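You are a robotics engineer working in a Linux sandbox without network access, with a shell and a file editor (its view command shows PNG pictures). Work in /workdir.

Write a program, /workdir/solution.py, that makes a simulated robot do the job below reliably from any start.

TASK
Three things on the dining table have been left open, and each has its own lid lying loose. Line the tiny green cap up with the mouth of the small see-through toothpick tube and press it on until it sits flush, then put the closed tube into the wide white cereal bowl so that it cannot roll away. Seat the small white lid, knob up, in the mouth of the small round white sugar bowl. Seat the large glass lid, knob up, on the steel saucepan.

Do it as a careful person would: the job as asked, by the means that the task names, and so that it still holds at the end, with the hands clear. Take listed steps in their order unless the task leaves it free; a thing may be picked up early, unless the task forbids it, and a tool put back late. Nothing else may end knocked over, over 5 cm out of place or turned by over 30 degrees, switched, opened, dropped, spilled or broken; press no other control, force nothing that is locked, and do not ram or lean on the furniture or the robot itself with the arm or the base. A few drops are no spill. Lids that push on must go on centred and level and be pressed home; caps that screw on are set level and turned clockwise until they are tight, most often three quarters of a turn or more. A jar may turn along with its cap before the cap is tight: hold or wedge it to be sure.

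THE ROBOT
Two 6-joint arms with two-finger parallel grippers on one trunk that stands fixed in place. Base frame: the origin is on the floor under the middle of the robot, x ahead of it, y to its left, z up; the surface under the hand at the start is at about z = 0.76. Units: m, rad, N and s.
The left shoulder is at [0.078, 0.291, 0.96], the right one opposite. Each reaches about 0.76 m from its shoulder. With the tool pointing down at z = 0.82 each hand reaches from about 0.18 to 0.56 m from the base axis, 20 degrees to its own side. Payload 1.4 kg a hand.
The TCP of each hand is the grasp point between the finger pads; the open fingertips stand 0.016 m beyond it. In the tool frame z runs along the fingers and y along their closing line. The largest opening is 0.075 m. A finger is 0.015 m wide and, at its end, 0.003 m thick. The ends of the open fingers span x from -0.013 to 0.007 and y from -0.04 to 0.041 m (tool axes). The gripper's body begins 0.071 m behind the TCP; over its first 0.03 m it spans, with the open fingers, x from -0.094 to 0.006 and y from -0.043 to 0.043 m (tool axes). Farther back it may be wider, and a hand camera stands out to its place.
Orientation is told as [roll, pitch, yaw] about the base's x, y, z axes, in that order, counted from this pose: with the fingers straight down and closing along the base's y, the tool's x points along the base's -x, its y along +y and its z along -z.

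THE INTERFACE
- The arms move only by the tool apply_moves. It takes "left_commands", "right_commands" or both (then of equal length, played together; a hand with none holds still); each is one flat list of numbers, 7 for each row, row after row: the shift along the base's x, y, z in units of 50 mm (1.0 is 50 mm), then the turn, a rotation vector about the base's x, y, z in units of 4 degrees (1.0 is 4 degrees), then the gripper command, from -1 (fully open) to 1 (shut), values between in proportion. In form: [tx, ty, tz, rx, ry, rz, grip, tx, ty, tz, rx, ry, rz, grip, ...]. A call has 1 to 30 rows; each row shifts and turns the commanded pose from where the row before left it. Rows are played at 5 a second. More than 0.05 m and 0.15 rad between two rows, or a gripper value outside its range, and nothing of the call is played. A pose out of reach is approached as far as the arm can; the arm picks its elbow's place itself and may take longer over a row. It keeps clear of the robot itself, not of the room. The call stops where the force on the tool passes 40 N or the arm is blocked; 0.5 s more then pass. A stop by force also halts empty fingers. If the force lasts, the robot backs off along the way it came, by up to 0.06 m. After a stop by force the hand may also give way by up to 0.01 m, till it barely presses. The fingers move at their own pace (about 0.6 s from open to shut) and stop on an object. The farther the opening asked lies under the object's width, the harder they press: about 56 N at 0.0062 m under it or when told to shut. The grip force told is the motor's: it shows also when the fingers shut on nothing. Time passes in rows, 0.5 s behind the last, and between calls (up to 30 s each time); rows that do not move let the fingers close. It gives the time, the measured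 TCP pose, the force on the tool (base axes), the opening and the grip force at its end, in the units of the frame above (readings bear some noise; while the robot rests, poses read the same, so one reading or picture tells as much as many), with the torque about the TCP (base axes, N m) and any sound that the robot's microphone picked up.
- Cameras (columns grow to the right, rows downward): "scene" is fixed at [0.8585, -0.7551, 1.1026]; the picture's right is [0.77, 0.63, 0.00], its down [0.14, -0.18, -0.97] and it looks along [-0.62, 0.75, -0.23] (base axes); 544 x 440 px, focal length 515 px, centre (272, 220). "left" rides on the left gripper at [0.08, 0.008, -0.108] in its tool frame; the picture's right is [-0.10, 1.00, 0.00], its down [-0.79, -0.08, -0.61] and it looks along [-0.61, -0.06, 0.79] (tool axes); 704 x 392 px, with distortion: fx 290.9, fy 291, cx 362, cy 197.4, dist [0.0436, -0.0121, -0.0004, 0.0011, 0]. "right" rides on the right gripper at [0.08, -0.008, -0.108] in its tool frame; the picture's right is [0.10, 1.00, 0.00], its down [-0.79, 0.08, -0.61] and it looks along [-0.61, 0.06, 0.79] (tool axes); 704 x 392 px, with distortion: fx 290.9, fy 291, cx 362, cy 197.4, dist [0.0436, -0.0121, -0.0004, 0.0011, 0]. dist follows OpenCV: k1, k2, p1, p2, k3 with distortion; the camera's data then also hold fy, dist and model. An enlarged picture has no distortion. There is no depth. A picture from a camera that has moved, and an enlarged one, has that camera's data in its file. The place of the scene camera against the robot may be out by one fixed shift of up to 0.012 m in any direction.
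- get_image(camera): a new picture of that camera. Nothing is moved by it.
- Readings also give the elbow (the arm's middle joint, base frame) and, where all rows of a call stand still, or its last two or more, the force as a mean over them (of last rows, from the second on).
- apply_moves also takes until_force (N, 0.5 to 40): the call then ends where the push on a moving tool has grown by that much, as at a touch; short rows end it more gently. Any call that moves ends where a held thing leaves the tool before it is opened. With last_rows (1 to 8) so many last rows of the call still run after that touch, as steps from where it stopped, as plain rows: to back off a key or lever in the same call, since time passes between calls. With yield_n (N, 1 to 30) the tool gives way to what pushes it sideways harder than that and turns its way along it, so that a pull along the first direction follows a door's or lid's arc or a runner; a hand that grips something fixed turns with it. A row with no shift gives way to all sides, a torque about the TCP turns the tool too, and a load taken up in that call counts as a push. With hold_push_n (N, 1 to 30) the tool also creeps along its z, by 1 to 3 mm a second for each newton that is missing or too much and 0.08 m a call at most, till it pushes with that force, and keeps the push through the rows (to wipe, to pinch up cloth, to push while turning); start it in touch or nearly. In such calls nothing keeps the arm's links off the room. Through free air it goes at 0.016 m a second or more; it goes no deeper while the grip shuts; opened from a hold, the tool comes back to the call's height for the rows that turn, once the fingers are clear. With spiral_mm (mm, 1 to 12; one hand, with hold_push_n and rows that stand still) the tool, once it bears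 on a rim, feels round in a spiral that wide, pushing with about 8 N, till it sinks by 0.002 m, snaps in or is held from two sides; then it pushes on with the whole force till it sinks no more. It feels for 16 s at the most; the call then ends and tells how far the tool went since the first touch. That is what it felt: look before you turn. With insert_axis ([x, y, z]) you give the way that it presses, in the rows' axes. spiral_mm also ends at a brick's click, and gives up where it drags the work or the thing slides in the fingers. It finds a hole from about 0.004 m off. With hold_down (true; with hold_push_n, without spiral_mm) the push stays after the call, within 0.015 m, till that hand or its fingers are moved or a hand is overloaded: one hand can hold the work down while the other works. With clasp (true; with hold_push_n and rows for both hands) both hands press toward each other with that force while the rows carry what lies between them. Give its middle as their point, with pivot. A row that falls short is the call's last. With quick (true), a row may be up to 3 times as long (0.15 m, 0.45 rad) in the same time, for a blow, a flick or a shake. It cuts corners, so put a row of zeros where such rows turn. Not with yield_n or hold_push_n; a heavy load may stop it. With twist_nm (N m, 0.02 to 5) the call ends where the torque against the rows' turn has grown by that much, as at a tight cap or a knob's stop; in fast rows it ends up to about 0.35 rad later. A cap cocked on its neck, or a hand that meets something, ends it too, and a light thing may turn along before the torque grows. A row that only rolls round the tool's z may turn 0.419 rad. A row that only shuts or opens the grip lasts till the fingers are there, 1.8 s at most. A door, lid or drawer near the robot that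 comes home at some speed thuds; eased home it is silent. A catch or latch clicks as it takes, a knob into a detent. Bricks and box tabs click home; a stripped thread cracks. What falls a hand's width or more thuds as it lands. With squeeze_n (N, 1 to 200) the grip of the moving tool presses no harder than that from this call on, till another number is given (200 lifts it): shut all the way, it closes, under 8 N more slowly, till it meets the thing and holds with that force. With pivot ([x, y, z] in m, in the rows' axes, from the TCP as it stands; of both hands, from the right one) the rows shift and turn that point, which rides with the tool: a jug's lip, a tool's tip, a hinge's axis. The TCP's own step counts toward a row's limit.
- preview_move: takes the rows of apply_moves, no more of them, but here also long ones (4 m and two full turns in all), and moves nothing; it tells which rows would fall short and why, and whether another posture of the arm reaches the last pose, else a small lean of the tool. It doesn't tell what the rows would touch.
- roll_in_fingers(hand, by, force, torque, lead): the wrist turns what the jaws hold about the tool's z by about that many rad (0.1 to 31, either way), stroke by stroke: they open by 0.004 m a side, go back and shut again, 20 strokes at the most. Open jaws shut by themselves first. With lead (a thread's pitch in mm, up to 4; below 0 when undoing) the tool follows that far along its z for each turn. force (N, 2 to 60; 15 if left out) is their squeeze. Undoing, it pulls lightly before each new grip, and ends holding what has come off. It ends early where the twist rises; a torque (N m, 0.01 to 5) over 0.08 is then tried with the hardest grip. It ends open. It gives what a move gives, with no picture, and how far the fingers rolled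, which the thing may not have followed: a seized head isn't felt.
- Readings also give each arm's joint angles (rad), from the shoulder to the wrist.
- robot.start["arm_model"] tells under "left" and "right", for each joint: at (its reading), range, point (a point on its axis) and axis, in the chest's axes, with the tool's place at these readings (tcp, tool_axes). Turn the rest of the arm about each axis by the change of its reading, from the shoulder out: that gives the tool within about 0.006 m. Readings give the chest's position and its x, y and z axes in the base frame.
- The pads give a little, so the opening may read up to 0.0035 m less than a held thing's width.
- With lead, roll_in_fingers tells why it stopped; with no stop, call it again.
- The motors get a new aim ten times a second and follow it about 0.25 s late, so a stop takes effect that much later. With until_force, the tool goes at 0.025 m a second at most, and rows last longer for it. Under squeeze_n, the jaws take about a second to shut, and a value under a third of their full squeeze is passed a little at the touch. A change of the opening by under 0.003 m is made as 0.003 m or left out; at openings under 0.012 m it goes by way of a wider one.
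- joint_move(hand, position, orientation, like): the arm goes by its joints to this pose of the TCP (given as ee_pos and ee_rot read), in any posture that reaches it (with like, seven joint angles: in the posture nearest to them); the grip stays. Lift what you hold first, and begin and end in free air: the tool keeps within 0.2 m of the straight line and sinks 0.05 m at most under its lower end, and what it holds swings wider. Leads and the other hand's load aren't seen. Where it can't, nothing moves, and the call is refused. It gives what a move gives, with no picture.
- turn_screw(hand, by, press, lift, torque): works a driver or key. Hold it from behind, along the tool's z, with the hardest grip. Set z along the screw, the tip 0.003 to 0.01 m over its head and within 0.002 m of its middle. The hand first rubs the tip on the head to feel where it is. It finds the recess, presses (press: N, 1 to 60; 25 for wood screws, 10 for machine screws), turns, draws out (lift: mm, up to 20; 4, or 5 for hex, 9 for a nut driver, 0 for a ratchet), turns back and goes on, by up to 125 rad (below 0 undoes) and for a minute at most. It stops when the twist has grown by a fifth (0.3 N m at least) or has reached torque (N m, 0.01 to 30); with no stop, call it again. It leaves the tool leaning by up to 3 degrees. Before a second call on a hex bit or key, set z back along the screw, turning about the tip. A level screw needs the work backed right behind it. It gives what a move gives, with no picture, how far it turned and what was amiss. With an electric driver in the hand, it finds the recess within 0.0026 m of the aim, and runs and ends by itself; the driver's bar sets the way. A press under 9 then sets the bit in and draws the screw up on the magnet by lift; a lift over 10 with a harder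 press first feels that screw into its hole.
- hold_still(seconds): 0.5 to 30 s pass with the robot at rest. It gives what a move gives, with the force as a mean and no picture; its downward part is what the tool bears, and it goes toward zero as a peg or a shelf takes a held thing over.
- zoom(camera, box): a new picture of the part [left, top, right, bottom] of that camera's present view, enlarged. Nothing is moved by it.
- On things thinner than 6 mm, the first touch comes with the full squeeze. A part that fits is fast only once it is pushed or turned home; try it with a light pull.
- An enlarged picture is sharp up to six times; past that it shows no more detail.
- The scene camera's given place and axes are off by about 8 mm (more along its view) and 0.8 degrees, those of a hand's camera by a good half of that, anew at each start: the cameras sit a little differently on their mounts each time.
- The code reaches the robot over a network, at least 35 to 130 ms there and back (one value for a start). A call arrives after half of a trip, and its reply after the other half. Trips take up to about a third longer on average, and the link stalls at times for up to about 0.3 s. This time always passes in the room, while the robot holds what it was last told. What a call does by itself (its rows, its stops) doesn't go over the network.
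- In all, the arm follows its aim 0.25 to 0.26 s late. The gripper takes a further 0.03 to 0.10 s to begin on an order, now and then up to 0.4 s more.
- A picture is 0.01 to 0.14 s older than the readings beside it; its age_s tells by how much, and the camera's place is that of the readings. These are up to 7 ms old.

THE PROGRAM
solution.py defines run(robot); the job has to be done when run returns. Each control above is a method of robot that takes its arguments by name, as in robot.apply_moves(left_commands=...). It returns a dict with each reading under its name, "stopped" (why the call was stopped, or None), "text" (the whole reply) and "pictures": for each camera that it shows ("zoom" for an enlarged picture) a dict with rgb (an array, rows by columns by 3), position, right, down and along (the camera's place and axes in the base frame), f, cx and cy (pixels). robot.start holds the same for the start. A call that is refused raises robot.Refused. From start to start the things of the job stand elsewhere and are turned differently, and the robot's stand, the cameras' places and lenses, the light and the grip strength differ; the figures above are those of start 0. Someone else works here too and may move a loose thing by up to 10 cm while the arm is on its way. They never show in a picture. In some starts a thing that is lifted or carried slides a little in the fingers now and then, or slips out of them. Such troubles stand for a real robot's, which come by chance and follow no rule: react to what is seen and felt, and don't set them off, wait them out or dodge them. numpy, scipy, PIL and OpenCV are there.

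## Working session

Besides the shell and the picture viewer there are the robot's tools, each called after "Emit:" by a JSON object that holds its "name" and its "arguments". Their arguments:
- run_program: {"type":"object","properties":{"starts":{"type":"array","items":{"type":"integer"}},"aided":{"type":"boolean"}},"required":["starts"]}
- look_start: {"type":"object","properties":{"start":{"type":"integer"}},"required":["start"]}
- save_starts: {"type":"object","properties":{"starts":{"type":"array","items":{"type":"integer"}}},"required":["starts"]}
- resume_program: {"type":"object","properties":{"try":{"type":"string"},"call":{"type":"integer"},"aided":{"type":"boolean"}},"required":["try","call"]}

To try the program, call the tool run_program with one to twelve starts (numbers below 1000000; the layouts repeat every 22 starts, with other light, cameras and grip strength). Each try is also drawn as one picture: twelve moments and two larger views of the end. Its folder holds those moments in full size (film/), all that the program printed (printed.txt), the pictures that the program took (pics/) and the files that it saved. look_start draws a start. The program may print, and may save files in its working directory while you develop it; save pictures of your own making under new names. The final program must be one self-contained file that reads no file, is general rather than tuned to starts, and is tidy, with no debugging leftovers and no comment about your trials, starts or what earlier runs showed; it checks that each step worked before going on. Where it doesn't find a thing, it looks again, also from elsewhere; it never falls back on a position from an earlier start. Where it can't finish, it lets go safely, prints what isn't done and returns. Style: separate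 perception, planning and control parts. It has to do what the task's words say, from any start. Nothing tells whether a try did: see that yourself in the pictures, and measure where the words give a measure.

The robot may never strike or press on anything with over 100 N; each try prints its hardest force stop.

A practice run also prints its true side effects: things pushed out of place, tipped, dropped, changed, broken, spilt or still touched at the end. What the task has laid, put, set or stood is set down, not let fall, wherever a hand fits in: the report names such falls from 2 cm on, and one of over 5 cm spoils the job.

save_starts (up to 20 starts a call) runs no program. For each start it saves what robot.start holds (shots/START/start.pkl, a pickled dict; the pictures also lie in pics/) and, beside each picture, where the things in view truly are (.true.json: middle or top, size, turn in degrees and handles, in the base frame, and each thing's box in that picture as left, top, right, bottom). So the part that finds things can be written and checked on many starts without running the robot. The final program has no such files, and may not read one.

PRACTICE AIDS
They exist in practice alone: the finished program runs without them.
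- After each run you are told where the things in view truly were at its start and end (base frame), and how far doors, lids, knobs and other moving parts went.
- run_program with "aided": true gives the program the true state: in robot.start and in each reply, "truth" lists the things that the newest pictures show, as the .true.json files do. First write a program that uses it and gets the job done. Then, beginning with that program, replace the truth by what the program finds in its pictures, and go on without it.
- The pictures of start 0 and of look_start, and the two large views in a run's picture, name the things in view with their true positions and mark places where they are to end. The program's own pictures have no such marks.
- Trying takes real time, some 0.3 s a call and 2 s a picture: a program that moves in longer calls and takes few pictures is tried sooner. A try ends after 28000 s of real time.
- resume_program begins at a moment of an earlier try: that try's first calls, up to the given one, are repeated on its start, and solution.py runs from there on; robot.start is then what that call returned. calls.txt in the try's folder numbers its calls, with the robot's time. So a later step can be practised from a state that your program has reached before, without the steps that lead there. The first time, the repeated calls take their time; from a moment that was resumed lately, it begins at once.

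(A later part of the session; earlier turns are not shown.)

```bash
cd /workdir; cat src/f_plan.py src/g_control.py
```

```text
# ---------------------------------------------------------------------------------------------------------------------
# Planning
# ---------------------------------------------------------------------------------------------------------------------

CLUTTER_TOP = TABLE + 0.115
TURNS = np.array([pose(rotation([0, 0, angle]), np.zeros(3)) for angle in np.arange(0, 360, 7.5) * DEG])
SEATS = {"sugar lid": 57.9 * MM, "glass lid": 81.5 * MM}

# How a thing is taken: the leans that suit its use (degrees, the best first), the gripped point along its axis, how far
# beyond the TCP that point lies at the least, the thing's width there, and the squeeze (N).
Grip = namedtuple("Grip", "leans station depth width squeeze")
GRIPS = {
    "tube": Grip((120, 110, 130, 100, 138), 11 * MM, 8 * MM, 20 * MM, 35),
    "cap": Grip((20, 30, 40, 50, 60, 75, 90), 11.5 * MM, 8 * MM, 22 * MM, 35),
    "closed tube": Grip((90, 120, 60, -90, -120, -60, 165, 15), 25 * MM, 8 * MM, 20 * MM, 30),
    "sugar lid": Grip((15, 25, 35, 42, 49, 56, 63), 31.5 * MM, 8.5 * MM, 19 * MM, 30),
    "glass lid": Grip((15, 25, 35, 42, 49, 56, 63), 53 * MM, 2 * MM, 40 * MM, 55),
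}
ANY_LEAN = range(-165, 181, 15)
SPREAD = 22 * MM

Grasp = namedtuple("Grasp", "hand local pose merit")


def hold(lean, station, depth):
    """A thing's pose in the tool frame. Its axis runs across the closing line and leans by `lean` from pointing at the
    wrist, away from the camera; the point `station` along it lies between the pads, `depth` beyond the TCP."""
    R = rotation([0, np.pi + lean, 0])
    return pose(R, np.array([-1.5 * MM, 0, depth]) - R[:, 2] * station)


def ahead(T, distance):
    """Poses moved along their own z."""
    return T @ pose(np.eye(3), UP * distance)


def raised(T, height):
    return pose(np.eye(3), UP * height) @ T


def carried(poses, points):
    """The points as each of the poses places them."""
    return points @ np.swapaxes(poses[..., :3, :3], -1, -2) + poses[..., None, :3, 3]


def tool_for(place, local, near):
    """The tool pose that has a round thing, held as `local`, at `place`; of all turns about its axis, that nearest to `near`."""
    turn = inverse(place) @ near @ local
    return place @ pose(rotation([0, 0, np.arctan2(turn[1, 0] - turn[0, 1], turn[0, 0] + turn[1, 1])]), np.zeros(3)) @ inverse(local)


def clearance(points, things):
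    """The least gap between each set of points and the things."""
    gaps = [thing.shape.gap(apply(inverse(thing.pose), points)).min(axis=-1) for thing in things]
    return np.min(gaps + [np.full(points.shape[:-2], 0.04)], axis=0)


def first_fitting(merits, fits, batch=40, most=4000):
    """The index of the greatest finite merit among those that pass the costly test `fits`, or None."""
    order = np.argsort(-merits)[:min(most, np.isfinite(merits).sum())]
    for first in range(0, len(order), batch):
        passed = order[first:first + batch][fits(order[first:first + batch])]
        if len(passed):
            return passed[0]


class Planner:
    """Chooses grasps, places and ways from what the world knows. A method returns None where there is no choice."""

    def __init__(self, world):
        self.world = world

    def standing(self, *but):
        return [thing for thing in self.world.things.values() if thing.known and not thing.holder and thing not in but]

    def load(self, hand):
        """Points on the hand and on what it holds, in the tool frame."""
        held = [apply(thing.local, thing.shape.surface()) for thing in self.world.held_by(hand)]
        return np.vstack([Gripper.surface(hand.opening)] + held)

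    def room(self, poses, opening, *but):
        """How freely an empty hand fits at these tool poses (m): the fingers' ends may come nearer than the rest."""
        points = Gripper.surface(opening)
        ends = points[:, 2] > -0.012
        placed, things = carried(poses, points), self.standing(*but)
        return np.min([placed[..., ends, 2].min(axis=-1) - TABLE + 6 * MM, placed[..., ~ends, 2].min(axis=-1) - TABLE,
                       clearance(placed[..., ends, :], things) + 3 * MM, clearance(placed[..., ~ends, :], things)], axis=0)

    def free_floor(self, point, *but):
        """How far (m) the table under a point is free of things."""
        return min([np.linalg.norm((point - thing.middle)[:2]) - thing.shape.radius for thing in self.standing(*but)] + [1.0])

    def gap_to_other(self, hand, points):
        other = self.world.other(hand)
        return Gripper.gap(apply(inverse(other.pose), points), other.opening).min(axis=-1)

    def ease(self, hand, poses, thing):
        """How easily a hand can be at these tool poses, open round the thing, and draw back; -inf where it can't."""
        opening = GRIPS[thing.name].width + SPREAD
        margin = np.min([hand.margin(T) for T in (poses, ahead(poses, -0.06), raised(poses, 0.04))], axis=0)
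        slope, ease = np.abs(poses[:, 2, 1]), np.full(len(poses), -np.inf)
        kept = np.nonzero((margin > 0) & (slope < 0.3))[0]
        if len(kept):
            room = np.minimum(self.room(poses[kept], opening, thing), self.room(ahead(poses[kept], -0.035), opening, thing))
            ease[kept] = np.where(room > 7.5 * MM, np.minimum(margin[kept], 0.4) + 0.1 * margin[kept] - slope[kept], -np.inf)
            ease[kept] += 15 * np.minimum(room, 0.02)
        return ease

    def easiest(self, hand, thing, place, local):
        """The easiest way to have the thing, held as `local`, at `place`."""
        poses = place @ TURNS @ inverse(local)
        ease = self.ease(hand, poses, thing)
        return Grasp(hand, local, poses[ease.argmax()], ease.max())

    def grasp(self, thing, hands, target=None, leans=None, place=None):
        """The best grasp of a thing (lying at `place`) with one of the hands, such that it can be set down at `target`."""
        grip, found = GRIPS[thing.name], []
        for hand, (rank, lean) in itertools.product(hands, enumerate(leans or grip.leans)):
            for depth in grip.depth + np.array([0, 1.5, 3]) * MM:
                grasp = self.easiest(hand, thing, thing.pose if place is None else place, hold(lean * DEG, grip.station, depth))
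                merit = grasp.merit if target is None else min(grasp.merit, self.easiest(hand, thing, target, grasp.local).merit)
                if np.isfinite(merit):
                    found.append(grasp._replace(merit=merit - (0 if leans else 0.03 * rank) - 40 * (depth - grip.depth)))
                    break
        return max(found, key=lambda grasp: grasp.merit, default=None)

    def pair_hands(self, tube, cap):
        """Which hand is to take the tube; the other takes the cap."""
        def merit(thing, hand):
            grasp = self.grasp(thing, [hand])
            return grasp.merit if grasp else -9

        if tube.holder or cap.holder:
            return tube.holder or self.world.other(cap.holder)
        return max(self.world.hands.values(), key=lambda hand: merit(tube, hand) + merit(cap, self.world.other(hand))
                   + hand.sign * (tube.middle[1] - cap.middle[1]))

    def meeting(self, tube, cap):
        """The two tool poses at which the hands have the cap home on the tube, low over a free part of the table. The
        joints have room there, the hands are well apart, and the two cameras watch from different sides."""
        toward = cap.holder.sign
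        axes = [level_direction(toward * heading * DEG) * np.cos(rise * DEG) + UP * np.sin(rise * DEG)
                for heading in (50, 70, 90, 110, 130) for rise in (10, 20, 32, 45)]
        mouths = [np.array([x, y, TABLE + z]) for x in np.arange(0.40, 0.57, 0.04) for y in np.arange(-0.12, 0.13, 0.04)
                  for z in (0.06, 0.08, 0.1, 0.13, 0.16)]
        places = np.array([ahead(along_axis(mouth, axis), -tube.shape.height) for mouth in mouths for axis in axes])
        turns = TURNS[::2]
        tools = {tube: turns @ inverse(tube.local), cap: ahead(turns, CAP_HOME) @ inverse(cap.local)}
        body, scores = np.vstack(Gripper.hulls(0.022)[-4:]), {}
        for thing, own in tools.items():
            poses = places[:, None] @ own
            lowest = (poses[..., 2, :3] @ body.T).min(axis=-1) + poses[..., 2, 3]
            scores[thing] = np.minimum(thing.holder.margin(poses), 0.55) - 9 * (lowest < TABLE + 0.02)
        against, surface = inverse(tools[tube][0]) @ tools[cap], Gripper.surface(0.022)
        apart = Gripper.gap(carried(against, surface[surface[:, 2] < -0.02]), 0.022).min(axis=-1)
        pairing = 0.25 * np.sqrt(1 - np.minimum(against[:, 1, 1] ** 2, 1)) + 10 * np.minimum(apart - 0.03, 0)
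        between = (np.arange(len(turns)) - np.arange(len(turns))[:, None]) % len(turns)
        first, second = scores[tube][:, :, None], scores[cap][:, None]
        total = np.where(np.minimum(first, second) > 0.1, np.minimum(first, second) + 0.2 * (first + second) + pairing[between], -np.inf)
        i, j = np.divmod(total.reshape(len(places), -1).argmax(axis=1), len(turns))
        poses = np.stack([places @ tools[tube][i], places @ tools[cap][j], ahead(places, 0.06) @ tools[cap][j]], axis=1)
        centres = np.repeat(mouths, len(axes), axis=0)
        floor = np.repeat([min(self.free_floor(mouth), 0.07) for mouth in mouths], len(axes))
        way = np.linalg.norm(centres - (tube.middle + cap.middle) / 2, axis=1)
        merits = total.max(axis=(1, 2)) - 2.5 * centres[:, 2] + 6 * floor - 0.7 * way
        best = first_fitting(merits, lambda k: self.room(poses[k], 0.04).min(axis=1) > 0.02)
        return None if best is None else poses[best, :2]

    def bedding(self, hand, local, tube, bowl):
        """The tool pose that has the tube, held as `local`, lowest in the bowl."""
        heading = heading_of(bowl.middle[:2] - hand.kinematics.base)
        axes = np.array([tool_axes(heading + turn * DEG, tilt * DEG, spin * DEG) for turn in range(-45, 46, 15)
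                         for tilt in range(0, 81, 8) for spin in range(-90, 91, 30)])
        axes = axes[np.abs(axes[:, 2, 1]) < 0.45]
        spots = np.array([(back, height) for back in np.arange(0, 0.045, 0.011) for height in np.arange(0.02, 0.068, 0.003)])
        back, height = np.repeat(spots, len(axes), axis=0).T
        poses = np.tile(np.eye(4), (len(back), 1, 1))
        poses[:, :3, :3] = np.tile(axes, (len(spots), 1, 1))
        poses[:, :3, 3] = (bowl.pose[:3, 3] - back[:, None] * level_direction(heading) + height[:, None] * UP
                           - poses[:, :3, :3] @ apply(local, tube.shape.middle))
        margin = np.minimum(hand.margin(poses), hand.margin(raised(poses, 0.06)))
        merits = np.where(margin > 0, 0.02 * np.minimum(margin, 0.3) - height - 0.1 * back - 0.006 * np.abs(poses[:, 2, 1]), -np.inf)
        surface = apply(local, tube.shape.surface())

        def fits(k):
            passed = clearance(carried(poses[k], surface), [bowl]) > 2 * MM
            for lift in (0, 0.02, 0.05):
                if passed.any():
                    passed[passed] = self.room(raised(poses[k][passed], lift), 0.036) > 9 * MM
            return passed

        best = first_fitting(merits, fits, 200, 30000)
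        return None if best is None else poses[best]

    def resting_place(self, thing):
        """A tool pose that has a held thing on a free part of the table, lying so that it is easy to take again."""
        hand, shape = thing.holder, thing.shape
        spots = [np.array([x, y, TABLE]) for x in np.arange(0.37 + shape.radius, 0.6, 0.03) for y in np.arange(-0.3, 0.31, 0.03)]
        spots = [spot for spot in spots if self.free_floor(spot) > shape.radius + 0.035 and hand.sign * spot[1] > -0.07]
        spots.sort(key=lambda spot: np.linalg.norm(spot - thing.middle) + thing.small * np.linalg.norm(spot - [0.44, 0, TABLE]))
        choices = []
        for spot in spots[:12:3]:
            for R in thing.kind.rests:
                place = pose(R, spot + UP * shape.resting_height(R) - R @ shape.middle)
                way = self.easiest(hand, thing, raised(place, 1.5 * MM), thing.local)
                if np.isfinite(way.merit):
                    again = self.grasp(thing, self.world.hands.values(), place=place)
                    choices.append((way.merit + (again.merit if again else -9), way.pose))
            if choices and max(merit for merit, _ in choices) > 0:
                break
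        return max(choices, key=lambda choice: choice[0])[1] if choices else None

    def viewpoint(self, hand, point, distance, across=None):
        """A near tool pose whose camera has the point in free view, if asked from the side of the axis `across`."""
        heading = heading_of(point[:2] - hand.kinematics.base)
        axes = np.array([tool_axes(heading + turn * DEG, tilt * DEG, spin * DEG) for turn in range(-90, 91, 15)
                         for tilt in range(0, 81, 10) for spin in range(-90, 91, 30)])
        sight = axes @ unit([-0.28, 0, 1])
        poses = np.array([pose(R, point - distance * way - R @ hand.mount[:3, 3]) for R, way in zip(axes, sight)])
        slant = 0 if across is None else np.abs(sight @ across)
        steps = np.array([difference(T, hand.pose) for T in poses])
        merits = -np.linalg.norm(steps[:, :3], axis=1) - 0.1 * np.linalg.norm(steps[:, 3:], axis=1) - 0.2 * slant
        merits[(hand.margin(poses) < 0.05) | (slant > 0.5)] = -np.inf
        surface, things = self.load(hand), [thing for thing in self.standing() if not thing.small]

        def fits(k):
            lines = point - sight[k, None] * np.linspace(0.012, distance, 30)[:, None]
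            blocking = [thing for thing in things if clearance(point[None], [thing]) > 6 * MM]
            return ((self.room(poses[k], hand.opening) > 0.02) & (self.gap_to_other(hand, carried(poses[k], surface)) > 0.025)
                    & (self.gap_to_other(hand, lines) > 0.01) & (clearance(lines, blocking) > 4 * MM))

        best = first_fitting(merits, fits)
        return None if best is None else poses[best]

    def lookouts(self):
        """Hands and tool poses whose cameras cover the table's work area between them."""
        views = [(0.40, 0.20, 1.04, -15, 25), (0.33, 0.17, 1.04, -30, 0), (0.42, 0.33, 1.04, 5, 20), (0.47, 0.11, 1.0, -35, 20),
                 (0.30, 0.33, 1.04, 10, -10), (0.52, 0.26, 1.02, -10, 30), (0.36, 0.06, 1.0, -10, 10)]
        return [(hand, pose(tool_axes(hand.sign * heading * DEG, tilt * DEG), [x, hand.sign * y, z]))
                for x, y, z, heading, tilt in views for hand in self.world.hands.values()]

    def parking(self, hand):
        return pose(tool_axes(0, 15 * DEG), [0.34, hand.sign * 0.33, 1.02])

    def out_of_way(self, hand, work):
        """Where a hand is to wait while the other goes to the tool pose `work`; None if it can stay."""
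        def aside(T):
            return hand.sign * (T[..., 1, 3] - work[1, 3])

        if not self.world.held_by(hand):
            return self.parking(hand) if aside(hand.pose) < 0.26 else None
        if aside(hand.pose) > 0.15:
            return None
        base, now = hand.kinematics.base, hand.pose[:3, 3]
        shifts = np.array(list(itertools.product((0, -0.05, -0.1), hand.sign * np.arange(0.02, 0.4, 0.02), (0, 0.03, 0.06, 0.1))))
        poses = np.array([advanced(hand.pose, np.r_[shift, 0, 0, heading_of((now + shift)[:2] - base) - heading_of(now[:2] - base)])
                          for shift in shifts])
        merits = np.array([3 * min(self.free_floor(T[:3, 3]), 0.04) - 2 * max(0.38 - T[0, 3], 0) for T in poses])
        merits -= np.linalg.norm(shifts, axis=1) + shifts[:, 2]
        merits[(aside(poses) < 0.16) | (hand.margin(poses) < 0.03)] = -np.inf
        best = first_fitting(merits, lambda k: clearance(carried(poses[k], self.load(hand)), self.standing()) > 0.025)
        return self.parking(hand) if best is None else poses[best]

    def route(self, hand, goal):
        """Tool poses that lead up, across and down to the goal. A load crosses no higher than it has to."""
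        points, things = self.load(hand), self.standing()

        def lowest(T):
            return apply(T, points)[:, 2].min()

        all_known = all(thing.sure for thing in self.world.things.values() if not thing.small)
        floor = np.clip(lowest(goal), TABLE + 0.028, CLUTTER_TOP) if self.world.held_by(hand) and all_known else CLUTTER_TOP
        for level in floor + np.arange(0, 0.13, 0.015):
            first, last = (raised(T, max(0.0, level - lowest(T))) for T in (hand.pose, goal))
            across = hand.kinematics.sweep(first, last)
            swept = carried(np.array([first] + across), points).reshape(-1, 3)
            if swept[:, 2].min() > floor - 0.008 and clearance(swept, things) > 0.018:
                break
        return [first] + across + [goal]


# ---------------------------------------------------------------------------------------------------------------------
# Control
# ---------------------------------------------------------------------------------------------------------------------

class Trouble(Exception):
    """Something went wrong that a new attempt may mend."""


class Arms:
    """Moves the hands to true poses, and passes the readings on to the world."""

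    ROW_UNITS = np.repeat([0.05, 4 * DEG], 3)
    STIFFNESS = np.array([80.0, 80, 80, 10, 10, 10])

    def __init__(self, robot, world):
        self.robot, self.world = robot, world
        self.aims = {hand: hand.reading for hand in world.hands.values()}
        self.grips = dict.fromkeys(self.aims, -1.0)
        self.sounds = []

    @staticmethod
    def rows(step, pace):
        count = max(1, int(np.ceil(max(np.linalg.norm(step[:3]) / 0.04, np.linalg.norm(step[3:]) / 0.13) / pace)))
        return [step / count] * count

    def commands(self, tables):
        return {hand.side + "_commands": [float(value) for step in table for value in (*step / self.ROW_UNITS, self.grips[hand])]
                for hand, table in tables.items()}

    def play(self, steps, rest=2, **options):
        """Plays the hands' steps together and lets them come to rest."""
        count = max(map(len, steps.values())) + rest
        for first in range(0, count, 30):
            tables = {hand: (list(own) + [np.zeros(6)] * count)[first:min(first + 30, count)] for hand, own in steps.items()}
            reply = self.robot.apply_moves(**self.commands(tables), **options)
            for hand, table in tables.items():
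                for step in table:
                    self.aims[hand] = advanced(self.aims[hand], step)
            self.note(reply)
            if reply["stopped"]:
                self.aims.update({hand: hand.reading for hand in steps})
                self.note(self.robot.hold_still(seconds=1.0))
            self.check_loads()
            if reply["stopped"]:
                raise Trouble(reply["stopped"])

    def note(self, reply):
        self.world.note_readings(reply)
        self.sounds += [line for line in reply["text"].splitlines() if line.startswith("heard")]

    def check_loads(self):
        lost = [thing for hand in self.aims if hand.opening < 8 * MM for thing in self.world.held_by(hand)]
        for thing in lost:
            self.world.lose(thing)
        if lost:
            raise Trouble(f"the {lost[0].name} slipped out of the fingers")

    def pushing(self, hand, reading, force, point):
        """The aim at which the arm's soft joints, standing as at `reading`, push with a force at a point of the tool frame."""
        q = hand.kinematics.joints(reading)[0]
        motion, twists = hand.kinematics.chain(q)
        torques = twists.T @ np.r_[force, np.cross(apply(reading, point), force)]
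        return hand.kinematics.chain(q + torques / self.STIFFNESS)[0] @ inverse(motion) @ reading

    def aim_for(self, hand, goal):
        """The aim that takes a hand, with the weight that it bears, to a true pose."""
        aim = hand.reading_for(goal)
        for thing in self.world.held_by(hand):
            aim = self.pushing(hand, aim, UP * thing.kind.weight, apply(thing.local, thing.shape.middle))
        return aim

    def follow(self, hand, path, pace=1.0):
        """Takes a hand straight from one true pose of the path to the next."""
        aims = [self.aims[hand]] + [self.aim_for(hand, T) for T in path]
        steps = [step for step in map(difference, aims[1:], aims) if np.abs(step).max() > 1e-4]
        self.play({hand: [row for step in steps for row in self.rows(step, pace)]})

    def nudge(self, hand, *steps, pace=0.25):
        """Moves a hand's aim on by these steps, which keeps what it has gained on friction and sag."""
        self.play({hand: [row for step in steps for row in self.rows(step, pace)]}, rest=1)

    def settle(self, hand, goal, tolerance=MM, tries=5):
        """Nudges a hand until it is at a true pose. Returns whether it got there."""
        for attempt in range(tries + 1):
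            error = difference(goal, hand.pose)
            if np.linalg.norm(error[:3]) < tolerance and np.linalg.norm(error[3:]) < tolerance / 0.05:
                return True
            if attempt < tries:
                self.nudge(hand, error)
        return False

    def relax(self, hand, sink=0.0):
        """Takes the strain off an arm by aiming where it is, or a little lower."""
        self.nudge(hand, difference(raised(hand.reading, -sink), self.aims[hand]), pace=0.15)

    def open(self, hand, opening=Gripper.WIDEST):
        self.grips[hand] = 1 - 2 * opening / Gripper.WIDEST
        self.play({hand: []}, rest=3)

    def shut(self, hand, squeeze):
        self.grips[hand] = 1.0
        self.play({hand: [np.zeros(6)]}, squeeze_n=squeeze)

    def press_together(self, hand, other, point, direction, forces):
        """Has `hand` push along a direction and `other` push back at the same point, with each of the forces in turn
        until a snap is heard, and then eases off. Returns whether it snapped."""
        stands = {own: (own.reading, own.reading[:3, :3] @ own.pose[:3, :3].T @ direction * sign, apply(inverse(own.pose), point))
                  for own, sign in ((hand, 1), (other, -1))}

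        def ramp(force):
            return {own: [difference(self.pushing(own, reading, force * way, at), self.aims[own]) / 7] * 7
                    for own, (reading, way, at) in stands.items()}

        self.sounds.clear()
        for force in forces:
            preview = self.robot.preview_move(**self.commands(ramp(force)))
            self.play(ramp(force), rest=3)
            if any("snap" in sound for sound in self.sounds):
                break
        self.play(ramp(1.5))
        return any("snap" in sound for sound in self.sounds)
```

```bash
cd /workdir; cat src/h_job.py
```

```text
# ---------------------------------------------------------------------------------------------------------------------
# The job: skills that join perception, planning and control, and the steps made of them
# ---------------------------------------------------------------------------------------------------------------------

def need(result, otherwise):
    """Passes on a result, or raises Trouble if there is none."""
    if result is None or result is False:
        raise Trouble(otherwise)
    return result


class Skills:
    """Finding, taking, carrying and setting down things."""

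    def __init__(self, robot):
        self.world = World(robot.start)
        self.eyes, self.planner, self.arms = Eyes(robot, self.world), Planner(self.world), Arms(robot, self.world)
        self.hands, self.things = list(self.world.hands.values()), self.world.things
        self.lookouts = itertools.cycle(self.planner.lookouts())

    def free_hands(self):
        return [hand for hand in self.hands if not self.world.held_by(hand)]

    def go(self, hand, goal):
        held = self.world.held_by(hand)
        self.arms.follow(hand, self.planner.route(hand, goal), 0.7 if held else 1.0)
        for thing in held:
            self.world.loosen(thing, 0.2)

    def travel(self, hand, goal):
        """Takes a hand to a tool pose, once the other is out of its way."""
        other = self.world.other(hand)
        aside = self.planner.out_of_way(other, goal)
        if aside is not None:
            self.go(other, aside)
        self.go(hand, goal)

    def locate(self, *things):
        """Looks from one place after another until all these things are found. Returns whether they were."""
        for thing in things:
            if not thing.sure and thing.last_seen is not None and self.free_hands():
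                self.look_at(thing.last_seen, 0.26, *things)
        for hand, lookout in itertools.islice(self.lookouts, len(self.planner.lookouts())):
            if all(thing.sure for thing in things):
                break
            if hand in self.free_hands():
                self.travel(hand, lookout)
                self.eyes.glance(hand, *things)
        return all(thing.sure for thing in things)

    def require(self, *things):
        if not all(thing.sure for thing in things) and not self.locate(*things):
            raise Trouble("can't find the " + " or the ".join(thing.name for thing in things if not thing.sure))

    def look_at(self, point, distance, *wanted):
        """Has the nearest free hand look at a point. Returns that hand, or None if none can."""
        for hand in sorted(self.free_hands(), key=lambda hand: np.linalg.norm(hand.pose[:3, 3] - point)):
            viewpoint = self.planner.viewpoint(hand, point, distance)
            if viewpoint is not None:
                self.travel(hand, viewpoint)
                self.eyes.glance(hand, *wanted)
                return hand

    def confirm(self, hand, *things):
        """Makes sure from close by that the things are where they are believed to be."""
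        seen = self.eyes.inspect(hand, *things)
        if not all(seen):
            seen = self.eyes.inspect(hand, *things)
        for thing, there in zip(things, seen):
            if not there and not thing.holder:
                thing.sure = False
        need(all(seen), "the " + things[np.argmin(seen)].name + " isn't where it was")

    def close_in(self, hand, thing, local, near):
        """Brings an open hand from close by round a thing, watching it all the way, and grips it."""
        grip = GRIPS[thing.name]

        def goal():
            return tool_for(thing.pose, local, near)

        self.arms.open(hand, grip.width + SPREAD)
        for distance in (0.03, 0.012):
            self.arms.follow(hand, [ahead(goal(), -distance)], 0.5)
            self.confirm(hand, thing)
        self.arms.settle(hand, goal(), 1.5 * MM, 3)
        self.confirm(hand, thing)
        self.arms.settle(hand, goal(), 1.2 * MM, 4)
        need(np.linalg.norm(difference(goal(), hand.pose)[:3]) < 3.5 * MM or None, f"the fingers didn't get round the {thing.name}")
        off = apply(inverse(hand.pose) @ thing.pose, UP * grip.station) - apply(local, UP * grip.station)
        self.arms.shut(hand, grip.squeeze)
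        if abs(hand.opening - grip.width) > 4 * MM:
            self.arms.open(hand, grip.width + SPREAD)
            self.world.loosen(thing)
            raise Trouble(f"the grip on the {thing.name} missed")
        self.world.place(thing, hand.pose @ shifted(local, off * [1, 0, 1]), np.array([1.5, 0.4, 1.5]) * MM,
                         np.array([1, 2, 1]) * DEG, hand)

    def pick(self, thing, hands, target=lambda: None, leans=None):
        """Takes a thing up with one of the hands, in such a way that it can be set down at `target`."""
        grasp = None
        for _ in range(4):
            self.require(thing)
            planned = need(self.planner.grasp(thing, hands, target(), leans), f"no way to grip the {thing.name}")
            if grasp and planned.hand is grasp.hand and np.linalg.norm(difference(planned.pose, grasp.pose) * np.repeat([1, 0.06], 3)) < 0.025:
                break
            grasp = planned
            if grasp.hand.opening < Gripper.WIDEST - MM:
                self.arms.open(grasp.hand)
            self.travel(grasp.hand, raised(ahead(grasp.pose, -0.05), 0.025))
            self.eyes.glance(grasp.hand)
            if not all(self.eyes.inspect(grasp.hand, thing)):
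                thing.sure, grasp = False, None
                self.eyes.glance(planned.hand, thing)
        else:
            raise Trouble(f"the {thing.name} can't be made out from close by")
        hand = planned.hand
        self.close_in(hand, thing, planned.local, planned.pose)
        back = 0.02 if thing.small else 0.0
        self.arms.follow(hand, [raised(ahead(hand.pose, -back / 2), 0.012), raised(ahead(hand.pose, -back), 0.028)], 0.35)
        self.world.jolt(hand)
        self.eyes.inspect(hand, thing)

    def let_go(self, hand, opening, shift, turn):
        """Opens a hand; what it held then stands about there, with these standard errors."""
        self.world.jolt(hand)
        for thing in self.world.held_by(hand):
            self.world.place(thing, thing.pose, shift, turn)
        self.arms.open(hand, opening)

    def lower(self, hand, goal):
        """Lowers a held thing onto what bears it at the tool pose `goal`, and takes the strain off the arm."""
        self.arms.nudge(hand, difference(raised(goal, -3 * MM), hand.pose), pace=0.1)
        self.arms.relax(hand, 2 * MM)

    def put_down(self, hand):
        """Sets what a hand holds down on the table."""
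        thing = self.world.held_by(hand)[0]
        goal = need(self.planner.resting_place(thing), f"no free place for the {thing.name}")
        self.travel(hand, raised(goal, 0.025))
        self.eyes.glance(hand)
        self.arms.settle(hand, raised(goal, 5 * MM), 2 * MM, 3)
        self.lower(hand, goal)
        self.let_go(hand, GRIPS[thing.name].width + SPREAD, 3 * MM, 4 * DEG)
        self.arms.follow(hand, [ahead(hand.pose, -0.05)], 0.5)
        thing.sure = False

    def fetch(self, thing, hands, target=lambda: None):
        """Picks a thing up; one that lies so that it can't be gripped for its use is first laid anew."""
        self.require(thing)
        if thing.small and not self.planner.grasp(thing, hands):
            for hand in self.hands:
                if self.world.held_by(hand) and not self.planner.grasp(thing, hands, leans=ANY_LEAN):
                    self.put_down(hand)
            self.pick(thing, self.free_hands(), leans=ANY_LEAN)
            self.put_down(thing.holder)
        self.pick(thing, hands, target)

    def park(self):
        for hand in self.free_hands():
            if np.linalg.norm(difference(self.planner.parking(hand), hand.pose)[:3]) > 0.05:
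                self.go(hand, self.planner.parking(hand))


class Capping:
    """Puts the cap on the tube, with one in each hand."""

    TILT = 15 * DEG

    def __init__(self, skills):
        self.skills, self.world, self.eyes, self.arms, self.planner = skills, skills.world, skills.eyes, skills.arms, skills.planner
        self.tube, self.cap, self.closed = (skills.things[name] for name in ("tube", "cap", "closed tube"))

    def watch(self):
        """Looks at tube and cap from both hands. Returns whether each was seen from the hand that holds the other."""
        return [self.eyes.inspect(own.holder, own, other)[1] for own, other in ((self.tube, self.cap), (self.cap, self.tube))]

    def mouth(self):
        """The tube's mouth, with z along the tube and x away from the camera of the cap's hand."""
        z = self.tube.axis
        y = unit(np.cross(z, self.tube.middle - self.cap.holder.camera[:3, 3]))
        return pose(np.column_stack([np.cross(y, z), y, z]), apply(self.tube.pose, UP * self.tube.shape.height))

    def offer(self, x, z, tilt):
        """The tool pose that has the cap's rim at x, z (mm) from the mouth, with its far side tilted up."""
        place = self.mouth() @ pose(rotation([0, -tilt, 0]), np.array([x, 0, z]) * MM)
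        return tool_for(place, self.cap.local, self.cap.holder.pose)

    def rim(self):
        """Where the middle of the cap's rim is (mm) from the mouth."""
        return apply(inverse(self.mouth()), self.cap.pose[:3, 3]) / MM

    def fetch_both(self):
        self.skills.require(self.tube, self.cap)
        hand = self.planner.pair_hands(self.tube, self.cap)
        for thing, own in ((self.cap, self.world.other(hand)), (self.tube, hand)):
            if not thing.holder:
                self.skills.fetch(thing, [own])

    def line_up(self):
        """Brings the cap, tilted, just before the mouth."""
        tube, cap, hand = self.tube, self.cap, self.cap.holder
        poses = self.planner.meeting(tube, cap)
        if poses is None:
            self.skills.put_down(hand)
            self.skills.put_down(tube.holder)
            raise Trouble("the hands can't bring cap and tube together as they hold them")
        self.skills.travel(tube.holder, poses[0])
        self.skills.go(hand, shifted(poses[1], tube.axis * 0.065))
        for z, tilt in ((25, self.TILT), (11, self.TILT)):
            need(any(self.watch()), "cap and tube can't be made out together")
            self.arms.follow(hand, [self.offer(-3, z, tilt)], 0.4)
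        for _ in range(6):
            seen = self.watch()
            if any(seen) and np.all(np.abs(self.rim() - [-3, 0, 5.5]) < [1.3, 0.9, 1.5]):
                return
            self.arms.settle(hand, self.offer(-3, 5.5, self.TILT), 0.8 * MM, 3)
        need(any(seen), "cap and tube can't be made out together")

    def slide_on(self):
        """Hooks the cap's low side over the neck, rights it and slides it down. The soft arms take up the excess."""
        hand = self.cap.holder
        aims = [self.offer(x, z, tilt * self.TILT) for x, z, tilt in ((-3, 5.5, 1), (-3, -1.5, 1), (3, -4.5, 1), (3.5, -7, 0), (3.5, -17, 0))]
        self.arms.nudge(hand, *map(difference, aims[1:], aims), pace=0.07)
        for _ in range(2):
            for thing in (self.tube, self.cap):
                self.world.loosen(thing, 0.15)
            self.watch()
            rim = self.rim()
            if np.linalg.norm(rim[:2]) < 2.5 and rim[2] < -9:
                return
            if np.linalg.norm(rim[:2]) > 2.5 or rim[2] > -3:
                break
            self.arms.nudge(hand, np.r_[-self.tube.axis * 7 * MM, 0, 0, 0], pace=0.07)
        self.arms.follow(hand, [shifted(hand.pose, self.tube.axis * 0.04)], 0.25)
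        raise Trouble("the cap didn't go over the neck")

    def gap(self, hand):
        """How far (m) the cap stands off from flush, as the free hand sees it from the side; None if it can't tell."""
        for _ in range(2):
            viewpoint = self.planner.viewpoint(hand, apply(self.tube.pose, UP * CAP_HOME), 0.16, self.tube.axis)
            if viewpoint is None:
                break
            self.arms.follow(hand, hand.kinematics.sweep(hand.pose, viewpoint), 0.6)
            gap = self.eyes.cap_gap(hand, self.tube, self.cap)
            if gap is not None:
                return gap

    def press_home(self):
        """Presses the cap until it snaps, lets go of it and looks whether it sits flush."""
        tube, cap, hand, local = self.tube, self.cap, self.cap.holder, self.cap.local
        for forces in ((12, 15, 18), (15, 19), (17, 21)):
            snapped = self.arms.press_together(hand, tube.holder, cap.middle, -tube.axis, forces)
            pressing = hand.pose
            self.world.place(cap, ahead(tube.pose, CAP_HOME), 2 * MM, 2 * DEG, tube.holder)
            self.arms.open(hand, GRIPS["cap"].width + SPREAD)
            self.arms.follow(hand, [shifted(pressing, tube.axis * 0.04)], 0.4)
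            for own in self.skills.hands:
                self.world.jolt(own)
            gap = self.gap(hand)
            if snapped if gap is None else gap < (1.3 if snapped else 0.7) * MM:
                self.world.place(self.closed, tube.pose, np.array([1.5, 0.4, 1.5]) * MM, np.array([1, 2, 1]) * DEG, tube.holder)
                self.world.forget(tube)
                self.world.forget(cap)
                return
            self.arms.follow(hand, hand.kinematics.sweep(hand.pose, shifted(pressing, tube.axis * 0.04)), 0.6)
            self.skills.close_in(hand, cap, local, pressing)
        self.arms.follow(hand, [shifted(hand.pose, tube.axis * 0.04)], 0.25)
        raise Trouble("the cap won't go home")

    def __call__(self):
        self.fetch_both()
        self.line_up()
        self.slide_on()
        self.press_home()


class Job:
    ATTEMPTS = 6

    def __init__(self, robot):
        self.skills = skills = Skills(robot)
        self.world, self.eyes, self.arms, self.planner, self.things = skills.world, skills.eyes, skills.arms, skills.planner, skills.things

    def survey(self):
        for hand, view in self.eyes.wide.items():
            self.eyes.calibrate(hand, view)
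            self.eyes.review(hand, view)
        self.skills.locate(*(thing for thing in self.things.values() if thing.name != "closed tube"))

    def stow_tube(self):
        """Lays the closed tube in the cereal bowl."""
        skills, tube, bowl = self.skills, self.things["closed tube"], self.things["cereal bowl"]
        skills.require(tube, bowl)
        if self.in_bowl(tube, bowl):
            return
        if not tube.holder:
            skills.fetch(tube, skills.free_hands())
        hand = tube.holder

        def bedding():
            return need(self.planner.bedding(hand, tube.local, tube, bowl), "the hand can't reach into the cereal bowl")

        skills.travel(hand, raised(bedding(), 0.075))
        self.eyes.glance(hand)
        self.eyes.inspect(hand, tube)
        skills.confirm(hand, bowl)
        goal = bedding()
        skills.go(hand, raised(goal, 0.075))
        self.arms.follow(hand, [raised(goal, 0.035), raised(goal, 0.012)], 0.5)
        self.arms.settle(hand, goal, 2.5 * MM, 3)
        skills.let_go(hand, 0.036, 8 * MM, 10 * DEG)
        self.arms.follow(hand, [raised(ahead(hand.pose, -0.008), 0.008), raised(ahead(hand.pose, -0.015), 0.085)], 0.4)
        self.world.lose(tube)
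        self.arms.open(hand)
        skills.look_at(bowl.middle, 0.2, tube)
        skills.require(tube)
        need(self.in_bowl(tube, bowl), "the tube isn't in the cereal bowl")

    @staticmethod
    def in_bowl(tube, bowl):
        return bool(not tube.holder and np.linalg.norm((tube.middle - bowl.middle)[:2]) < 0.6 * bowl.shape.radius)

    @staticmethod
    def seated(lid, vessel):
        off = lid.pose[:3, 3] - ahead(vessel.pose, SEATS[lid.name])[:3, 3]
        return bool(not lid.holder and np.linalg.norm(off[:2]) < 0.07 * lid.shape.radius and abs(off[2]) < 4 * MM
                    and angle_between(lid.axis, vessel.axis) < np.arctan(2.6 * MM / lid.shape.radius) + 0.6 * DEG)

    def seat_lid(self, lid, vessel):
        """Seats a lid, knob up, on its vessel."""
        skills = self.skills
        skills.require(lid, vessel)
        if self.seated(lid, vessel):
            return

        def seat():
            return along_axis(vessel.pose[:3, 3] + UP * SEATS[lid.name])

        if not lid.holder:
            skills.fetch(lid, skills.free_hands(), seat)
        hand = lid.holder
        skills.require(vessel)
        way = self.planner.easiest(hand, lid, seat(), lid.local)
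        if not np.isfinite(way.merit):
            skills.put_down(hand)
            raise Trouble(f"the {vessel.name} is out of reach with the {lid.name} held so")

        def goal(height):
            return raised(tool_for(seat(), lid.local, way.pose), height)

        skills.travel(hand, goal(0.035))
        planned = seat()
        self.eyes.glance(hand)
        skills.confirm(hand, lid, vessel)
        need(bool(np.linalg.norm(difference(seat(), planned)[:3]) < 0.025), f"the {vessel.name} has moved")
        for height, tolerance in ((0.02, 3 * MM), (0.013, MM)):
            self.arms.settle(hand, goal(height), tolerance, 4)
            skills.confirm(hand, lid, vessel)
        self.arms.settle(hand, goal(0.012), MM, 4)
        skills.lower(hand, goal(0))
        skills.let_go(hand, GRIPS[lid.name].width + SPREAD, 3 * MM, 3 * DEG)
        self.arms.follow(hand, [raised(ahead(hand.pose, -0.02), 0.003), raised(ahead(hand.pose, -0.05), 0.035)], 0.4)
        self.arms.open(hand)
        skills.confirm(hand, lid, vessel)
        need(self.seated(lid, vessel), f"the {lid.name} doesn't sit right")

    def attempt(self, name, step, *things):
        """Tries a step until it works. Returns whether it did."""
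        for _ in range(self.ATTEMPTS):
            try:
                step(*things)
                return True
            except Trouble as trouble:
                print(f"{name}: {trouble}")
        self.free_hands()
        return False

    def free_hands(self):
        for hand in self.skills.hands:
            if self.world.held_by(hand):
                self.skills.put_down(hand)

    def run(self):
        things = self.things
        self.survey()
        done = {"cap on the tube": self.attempt("cap", Capping(self.skills))}
        done["tube in the cereal bowl"] = done["cap on the tube"] and self.attempt("tube", self.stow_tube)
        for lid, vessel in (("sugar lid", "sugar bowl"), ("glass lid", "saucepan")):
            done[f"{lid} on the {vessel}"] = self.attempt(lid, self.seat_lid, things[lid], things[vessel])
        self.skills.park()
        missing = [name for name, ok in done.items() if not ok]
        print("Not done: " + ", ".join(missing) if missing else "All done.")


def run(robot):
    Job(robot).run()
```

```bash
cd /workdir; cat exp/hooks.py lib.py show.py replay.py lg t18.py
```

```text
import pickle, time, os, traceback, copy
np.set_printoptions(precision=4,suppress=True,linewidth=220)
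_LOG=open('log.txt','w'); _REC=[]; _ST={'calls':0,'clock':0,'truth':{},'pic':None}
def log(*a): print(f"[{_ST['calls']:3d} {_ST['clock']:5.1f}]",*a,file=_LOG,flush=True)
TN={'sugar bowl lid':'sugar lid','sugar bowl':'sugar bowl','toothpick tube':'tube','cereal bowl':'cereal bowl','saucepan lid':'glass lid','saucepan':'saucepan'}
def truthd(tr):
    return {('cap' if t['name']=='lid' and t['size'][0]<0.03 else TN.get(t['name'])):t for t in tr}
def true_pose(n,t):
    c=np.array(t['centre'],float)
    if n=='saucepan': c[1]-=0.083
    if n=='tube': return along_axis(c*[1,1,0]+[-0.025,0,0.7705],[1,0,0])
    return along_axis([c[0],c[1],0.76])
def mm(v): return np.round(np.asarray(v)*1000,1)
def deg(v): return np.round(np.degrees(v),1)
class Spy:
    def __init__(s,r):
        s.r=r; s.start=r.start; s.Refused=r.Refused
        if r.start.get('truth'): _ST['truth'].update(truthd(r.start['truth']))
    def __getattr__(s,name):
        f=getattr(s.r,name)
        def g(**k):
            r=f(**k); _ST['calls']+=1; _ST['clock']=r.get('clock',_ST['clock'])
            if r.get('truth'): _ST['truth'].update(truthd(r['truth']))
            if r.get('pictures'): _ST['pic']=(_ST['calls'],list(r['pictures'])[0])
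            if name not in('zoom','get_image'):
                ex=[l for l in r['text'].split('\n') if not l.startswith(('left_','right_','clock','chest','truth','left joints allow','right joints allow'))]
                o={a:b for a,b in k.items() if not a.endswith('commands')}
                sides=[a[:-9] for a in k if a.endswith('commands')]
                log('   ',name,[f"{d[0]}{len(k[d+'_commands'])//7} F{r.get(d+'_mean force',r[d+'_ft_force'])} o{r[d+'_opening']} g{r[d+'_finger_force']}" for d in sides],o or '',r['stopped'] or '',[l[:400] for l in ex if l.strip()] or '')
            return r
        return g
def _state(W):
    return dict(P=W.P.astype(np.float64).copy(),hands={k:dict(offsets=h.offsets.copy(),play=h.play.copy(),mount=h.mount.copy(),reading=h.reading.copy(),opening=h.opening) for k,h in W.hands.items()},
      things={k:(t.holder.side if t.holder else None,None if t.local is None else t.local.copy()) for k,t in W.things.items()})
_fits=[]; _fc=fit_contour
def fit_contour(*a,**k):
    r=_fc(*a,**k)
    if r: _fits.append(r)
    return r
_vi=View.__init__
def _vinit(s,p): _vi(s,p); s.pic=_ST['pic']
View.__init__=_vinit
def _wrap(name):
    f=getattr(Eyes,name)
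    def g(s,hand,view,thing,*a,**k):
        before=_state(s.world); _fits.clear(); p0=thing.pose if thing.known else None; c0=hand.camera; t=time.process_time()
        ok=f(s,hand,view,thing,*a,**k)
        fs=sorted(_fits,key=lambda f:-f.quality)
        d=''
        if ok and p0 is not None:
            a0=inverse(c0)@p0; a1=inverse(hand.camera)@thing.pose
            d=f"innov {mm(apply(a1,thing.shape.middle)-apply(a0,thing.shape.middle))} {deg(angle_between(a0[:3,2],a1[:3,2]))}"
        tr=_ST['truth'].get(thing.name)
        if ok: d+=f" at {np.round(thing.middle,4)} ax {np.round(thing.axis,2)}"
        if ok and tr: d+=f" err {mm(thing.middle-np.array(tr['centre'])+([0,0.083,0] if thing.name=='saucepan' else 0))}"
        log(f"#{len(_REC)} {name} {hand.side[0]} {thing.name} {'OK' if ok else 'MISS'} f{view.f[0]:.0f} q{np.round([x.quality for x in fs[:3]],2)} c{fs[0].coverage if fs else 0:.2f} {d} {time.process_time()-t:.1f}s")
        _REC.append(dict(kind=name,side=hand.side,pic=view.pic,thing=thing.name,ok=ok,before=before,after=_state(s.world),args=(a,k),truth=copy.deepcopy(_ST['truth']),tips={h.side:n for h,n in s.tip_views.items()},
            fit=(inverse(view.pose)@fs[0].pose,fs[0].quality) if fs else None))
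        return ok
    setattr(Eyes,name,g)
_wrap('track'); _wrap('find')
_run=run
def run(robot):
    try: _run(Spy(robot))
    except Exception: log(traceback.format_exc()); print(traceback.format_exc()[-700:])
    finally:
        pickle.dump(dict(rec=_REC,start=dict(_ST.get('start',robot.start))),open('rec.pkl','wb'))
def dump_state(x,tag):
    pickle.dump(dict(state=_state(x.world),aims={h.side:T for h,T in x.arms.aims.items()},grips={h.side:g for h,g in x.arms.grips.items()},tips={h.side:n for h,n in x.eyes.tip_views.items()},start=dict(x.robot.start),calls=_ST['calls'],extra=getattr(x,'extra',None)),open(f'state_{tag}.pkl','wb'))
    log('STATE',tag,'at call',_ST['calls']); print('state',tag,_ST['calls'])
def resumed(cls,robot,path):
    d=pickle.load(open('/workdir/runs/'+path,'rb')); now=robot.start; robot.start=d['start']; x=cls(robot); s=d['state']; W=x.world; W.P=s['P']; x.extra=d['extra']
    for k,h in W.hands.items():
        for a,b in s['hands'][k].items(): setattr(h,a,b)
        x.arms.aims[h]=d['aims'][k]; x.arms.grips[h]=d['grips'][k]; x.eyes.tip_views[h]=d['tips'][k]
    for k,(hs,l) in s['things'].items(): W.things[k].holder=W.hands[hs] if hs else None; W.things[k].local=l
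    _ST['calls']=d['calls']; _ST['start']=d['start']
    for k in('left','right'): cv2.imwrite(f'start_{k}.png',d['start']['pictures'][k]['rgb'][:,:,::-1])
    return x
import pickle,sys,glob,os,time,json
for _f in sorted(glob.glob('/workdir/src/[a-z]_*.py')): exec(compile(open(_f).read(),_f,'exec'))
np.set_printoptions(precision=4,suppress=True,linewidth=200)
TN={'sugar bowl lid':'sugar lid','sugar bowl':'sugar bowl','toothpick tube':'tube','cereal bowl':'cereal bowl','saucepan lid':'glass lid','saucepan':'saucepan'}
def truthd(tr):
    out={}
    for t in tr:
        n='cap' if t['name']=='lid' and t['size'][0]<0.03 else TN.get(t['name'])
        if n: out[n]=t
    return out
def true_pose(n,t):
    c=np.array(t['centre'],float)
    if n=='saucepan': c[1]-=0.083
    if n=='tube': return along_axis(c*[1,1,0]+[-0.025,0,0.7705],[1,0,0])
    return along_axis([c[0],c[1],0.76])
def start_of(n): return pickle.load(open(f'/workdir/shots/{n}/start.pkl','rb'))
def truth_of(n):
    f=glob.glob(f'/workdir/shots/{n}/pics/*scene.true.json')[0]
    return {k:true_pose(k,t) for k,t in truthd(json.load(open(f))['things']).items()}
def bgr(view): return (cv2.cvtColor(view.lab,cv2.COLOR_Lab2BGR)*255).clip(0,255).astype(np.uint8)
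def dots(im,px,sc,col):
    for u in px:
        if abs(u).max()<3000: cv2.circle(im,tuple(np.round(((u+0.5)*sc-0.5)*16).astype(int)),12,col,-1,cv2.LINE_AA,4)
def draw(view,items,sc=1,text=''):
    im=bgr(view); im[view.free==0]=im[view.free==0]*[1,0.6,0.6]+[40,0,0] if 0 else (im[view.free==0]*0.7+[60,0,0]).clip(0,255)
    im=cv2.resize(im,None,fx=sc,fy=sc,interpolation=cv2.INTER_CUBIC)
    for it in items:
        if view.depth(apply(it[1],it[0].middle))<0.02: continue
        P,_=view.contour(it[0],it[1])
        if len(P): dots(im,view.project(P),sc,it[2] if len(it)>2 else (0,0,255))
    cv2.putText(im,text,(3,14),0,0.45,(0,255,255),1)
    return im
def mont(ims,cols,out='/workdir/v/a.png',sc=1):
    H=max(i.shape[0] for i in ims);W=max(i.shape[1] for i in ims)
    res=[cv2.copyMakeBorder(i,0,H-i.shape[0],0,W-i.shape[1],0) for i in ims]
    while len(res)%cols: res.append(np.zeros_like(res[0]))
    im=np.vstack([np.hstack(res[k:k+cols]) for k in range(0,len(res),cols)])
    cv2.imwrite(out,cv2.resize(im,None,fx=sc,fy=sc,interpolation=cv2.INTER_AREA) if sc!=1 else im)
# show.py rundir idx... : overlays of recorded looks (after state red, prediction green)
exec(open('/workdir/lib.py').read())
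class Fake: pass
def loadpic(d,pic,side):
    if pic:
        calls=[int(l.split()[0]) for l in open(d+'/calls.txt') if l.split()[-1] in('zoom','get_image')]
        fs=sorted([x for x in glob.glob(d+'/pics/*.png') if not os.path.basename(x).startswith('000')],key=lambda x:int(os.path.basename(x).split('_')[0]))
        f=fs[calls.index(pic[0])-len(calls)][:-4]
    else: f=f'{d}/pics/000_{side}'
    p=json.load(open(f+'.json')); p['rgb']=cv2.imread(f+'.png')[:,:,::-1]; return p
def loadrun(d):
    R=pickle.load(open(d+'/rec.pkl','rb')); st=R['start']; st['pictures']=st.get('pictures') or {s:loadpic(d,None,s) for s in('left','right')}
    rb=Fake(); rb.start=st; W=World(st); return R['rec'],W,Eyes(rb,W)
def restore(W,E,r,which='before'):
    s=r[which]; W.P=s['P'].copy()
    for k,h in W.hands.items():
        for a,b in s['hands'][k].items(): setattr(h,a,np.copy(b) if isinstance(b,np.ndarray) else b)
        E.tip_views[h]=r['tips'][k]
    for k,(hs,l) in s['things'].items(): W.things[k].holder=W.hands[hs] if hs else None; W.things[k].local=None if l is None else l.copy()
def rundir(a): return a if os.path.isdir(a) else sorted(glob.glob(f'/workdir/runs/*{a}*'))[-1]
if __name__=='__main__' and sys.argv[0].endswith('show.py'):
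    d=rundir(sys.argv[1]); rec,W,E=loadrun(d); ims=[]; sc=1
    for a in sys.argv[2:]:
        if a.startswith('s='): sc=float(a[2:]); continue
        r=rec[int(a.rstrip('n'))]; v=View(loadpic(d,r['pic'],r['side'])); h=W.hands[r['side']]; th=W.things[r['thing']]
        restore(W,E,r); pred=inverse(h.camera)@th.pose if th.known else None
        restore(W,E,r,'after'); E._aim(h,v,th)
        im=draw(v,[],1,f"#{a} {r['side']} {r['thing']} {r['ok']} q{r['fit'][1] if r['fit'] else 0:.2f}")
        if not a.endswith('n'):
          for T,col in ((pred,(0,200,0)),(r['fit'][0] if r['fit'] else None,(0,0,255))):
            if T is not None:
                P,_=v.contour(th.shape,v.pose@T)
                if len(P): dots(im,v.project(P[~v.hidden(P)]),1,col)
        ims.append(im)
    mont(ims,2 if sc>0.7 else 3,sc=sc)
# replay.py rundir [from to]: run the filter again over the recorded looks with the present code
exec(open('/workdir/show.py').read().split("if __name__")[0])
def mm(v): return np.round(np.asarray(v)*1000,1)
fits=[]; _fc=fit_contour
def fit_contour(*a,**k):
    r=_fc(*a,**k)
    if r: fits.append(r)
    return r
def replay(d,lo=0,hi=999,quiet=False,each=None):
    rec,W,E=loadrun(d); restore(W,E,rec[lo]); last=None; prev=rec[lo]['before']
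    for i,r in list(enumerate(rec))[lo:hi]:
        s=r['before']; h=W.hands[r['side']]; th=W.things[r['thing']]
        rp={}
        for k,x in s['hands'].items():
            rp[k+'_ee_rot']=Rotation.from_matrix(x['reading'][:3,:3]@TOOL_DOWN.T).as_euler('xyz'); rp[k+'_ee_pos']=x['reading'][:3,3]; rp[k+'_opening']=x['opening']
        W.note_readings(rp)
        for k,(hs,l) in s['things'].items():
            t=W.things[k]; p=prev['things'][k]
            if hs!=p[0] or (l is None)!=(p[1] is None) or (l is not None and not np.allclose(l,p[1])):
                t.holder=W.hands[hs] if hs else None; t.local=None if l is None else l.copy(); W._reset(t.index,s['P'][t.index,t.index])
            elif l is not None: W.P[t.index,t.index]+=(s['P']-prev['P'])[t.index,t.index]
        prev=r['after']
        if (r['pic'],r['side'])!=last:
            v=View(loadpic(d,r['pic'],r['side'])); last=(r['pic'],r['side'])
            if v.f[0]<300: E.calibrate(h,v)
        fits.clear(); a0=inverse(h.camera)@th.pose if th.known else None
        if r['kind']=='track' and not th.known: continue
        ok=getattr(E,r['kind'])(h,v,th,*r['args'][0],**r['args'][1])
        fs=sorted(fits,key=lambda f:-f.quality); tr=r['truth'].get(th.name); t=''
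        if ok and a0 is not None:
            a1=inverse(h.camera)@th.pose; t+=f" innov {mm(apply(a1,th.shape.middle)-apply(a0,th.shape.middle))}"
        if ok and tr: t+=f" err {mm(th.middle-np.array(tr['centre'])+([0,0.083,0] if th.name=='saucepan' else 0))}"
        tu,ca=W.things['tube'],W.things['cap']
        if tu.holder and ca.holder:
            rel=inverse(tu.pose)@ca.pose; t+=f" rel {mm(rel[:3,3])} {np.round(np.degrees(rel[:2,2]),1)}"
            if r['truth']: t+=' true %.0f'%(1000*(np.array(r['truth']['cap']['centre'])-r['truth']['tube']['centre'])@tu.axis+16)
        if not quiet: print(f"#{i} {h.side[0]} {th.name} {int(r['ok'])}>{int(ok)} f{v.f[0]:.0f} faint{v.faint:.1f} q{np.round([x.quality for x in fs[:3]],2)} c{fs[0].coverage if fs else 0:.2f}{t}")
        if each: each(i,r,W,E,h,v,th,ok,fs)
if sys.argv[0].endswith('replay.py'): replay(rundir(sys.argv[1]),*map(int,sys.argv[2:]))
#!/bin/bash
# lg run [grep pattern]: condensed log
d=$(ls -d /workdir/runs/*$1* | tail -1); sed -e "s/\[\"[a-z]* joints allow[^\"]*\"\]//" $d/log.txt | grep -E "${2:-.}" | cut -c1-${3:-200}
exec(open('/workdir/lib.py').read())
class F: pass
def mm(v): return np.round(np.asarray(v)*1000).astype(int)
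def lean(g): return '--' if g is None else f"{g.hand.side[0]}{np.degrees(np.arctan2(-g.local[0,2],-g.local[2,2])):.0f}/{apply(g.local,UP*0)[2]*0+g.merit:.2f}"
for n in range(int(sys.argv[1]),int(sys.argv[2])):
    st=start_of(n); tr=truth_of(n); W=World(st); P=Planner(W); t=W.things; t0=time.time(); H=list(W.hands.values())
    for k,T in tr.items(): W.rest(t[k],T,0.001)
    if len(tr)<7: print(n,'missing',set(t)-set(tr)); continue
    h=P.pair_hands(t['tube'],t['cap']); gt=P.grasp(t['tube'],[h]); gc=P.grasp(t['cap'],[W.other(h)]); out=[lean(gt),lean(gc)]
    if gt and gc:
        for g,k in((gt,'tube'),(gc,'cap')): g.hand.reading=g.pose; t[k].holder=g.hand; t[k].local=g.local
        m=P.meeting(t['tube'],t['cap']); T=m[0]@gt.local; out+=[f"meet{mm(T[:3,3])}{np.round(T[:3,2],1)} m{h.margin(m[0]):.2f},{gc.hand.margin(m[1]):.2f}"]
        for hh,loc in((h,gt.local),(gc.hand,ahead(gc.local,-CAP_HOME))):
            b=P.bedding(hh,loc,t['closed tube'],t['cereal bowl']); out.append('--' if b is None else f"bed{mm(apply(b@loc,t['closed tube'].shape.middle)-t['cereal bowl'].pose[:3,3])}")
    W.forget(t['tube']); W.forget(t['cap'])
    for l,v in(('sugar lid','sugar bowl'),('glass lid','saucepan')): out.append(lean(P.grasp(t[l],H,ahead(t[v].pose,SEATS[l]))))
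    print(n,*out,f'{time.time()-t0:.0f}s',flush=True)
```

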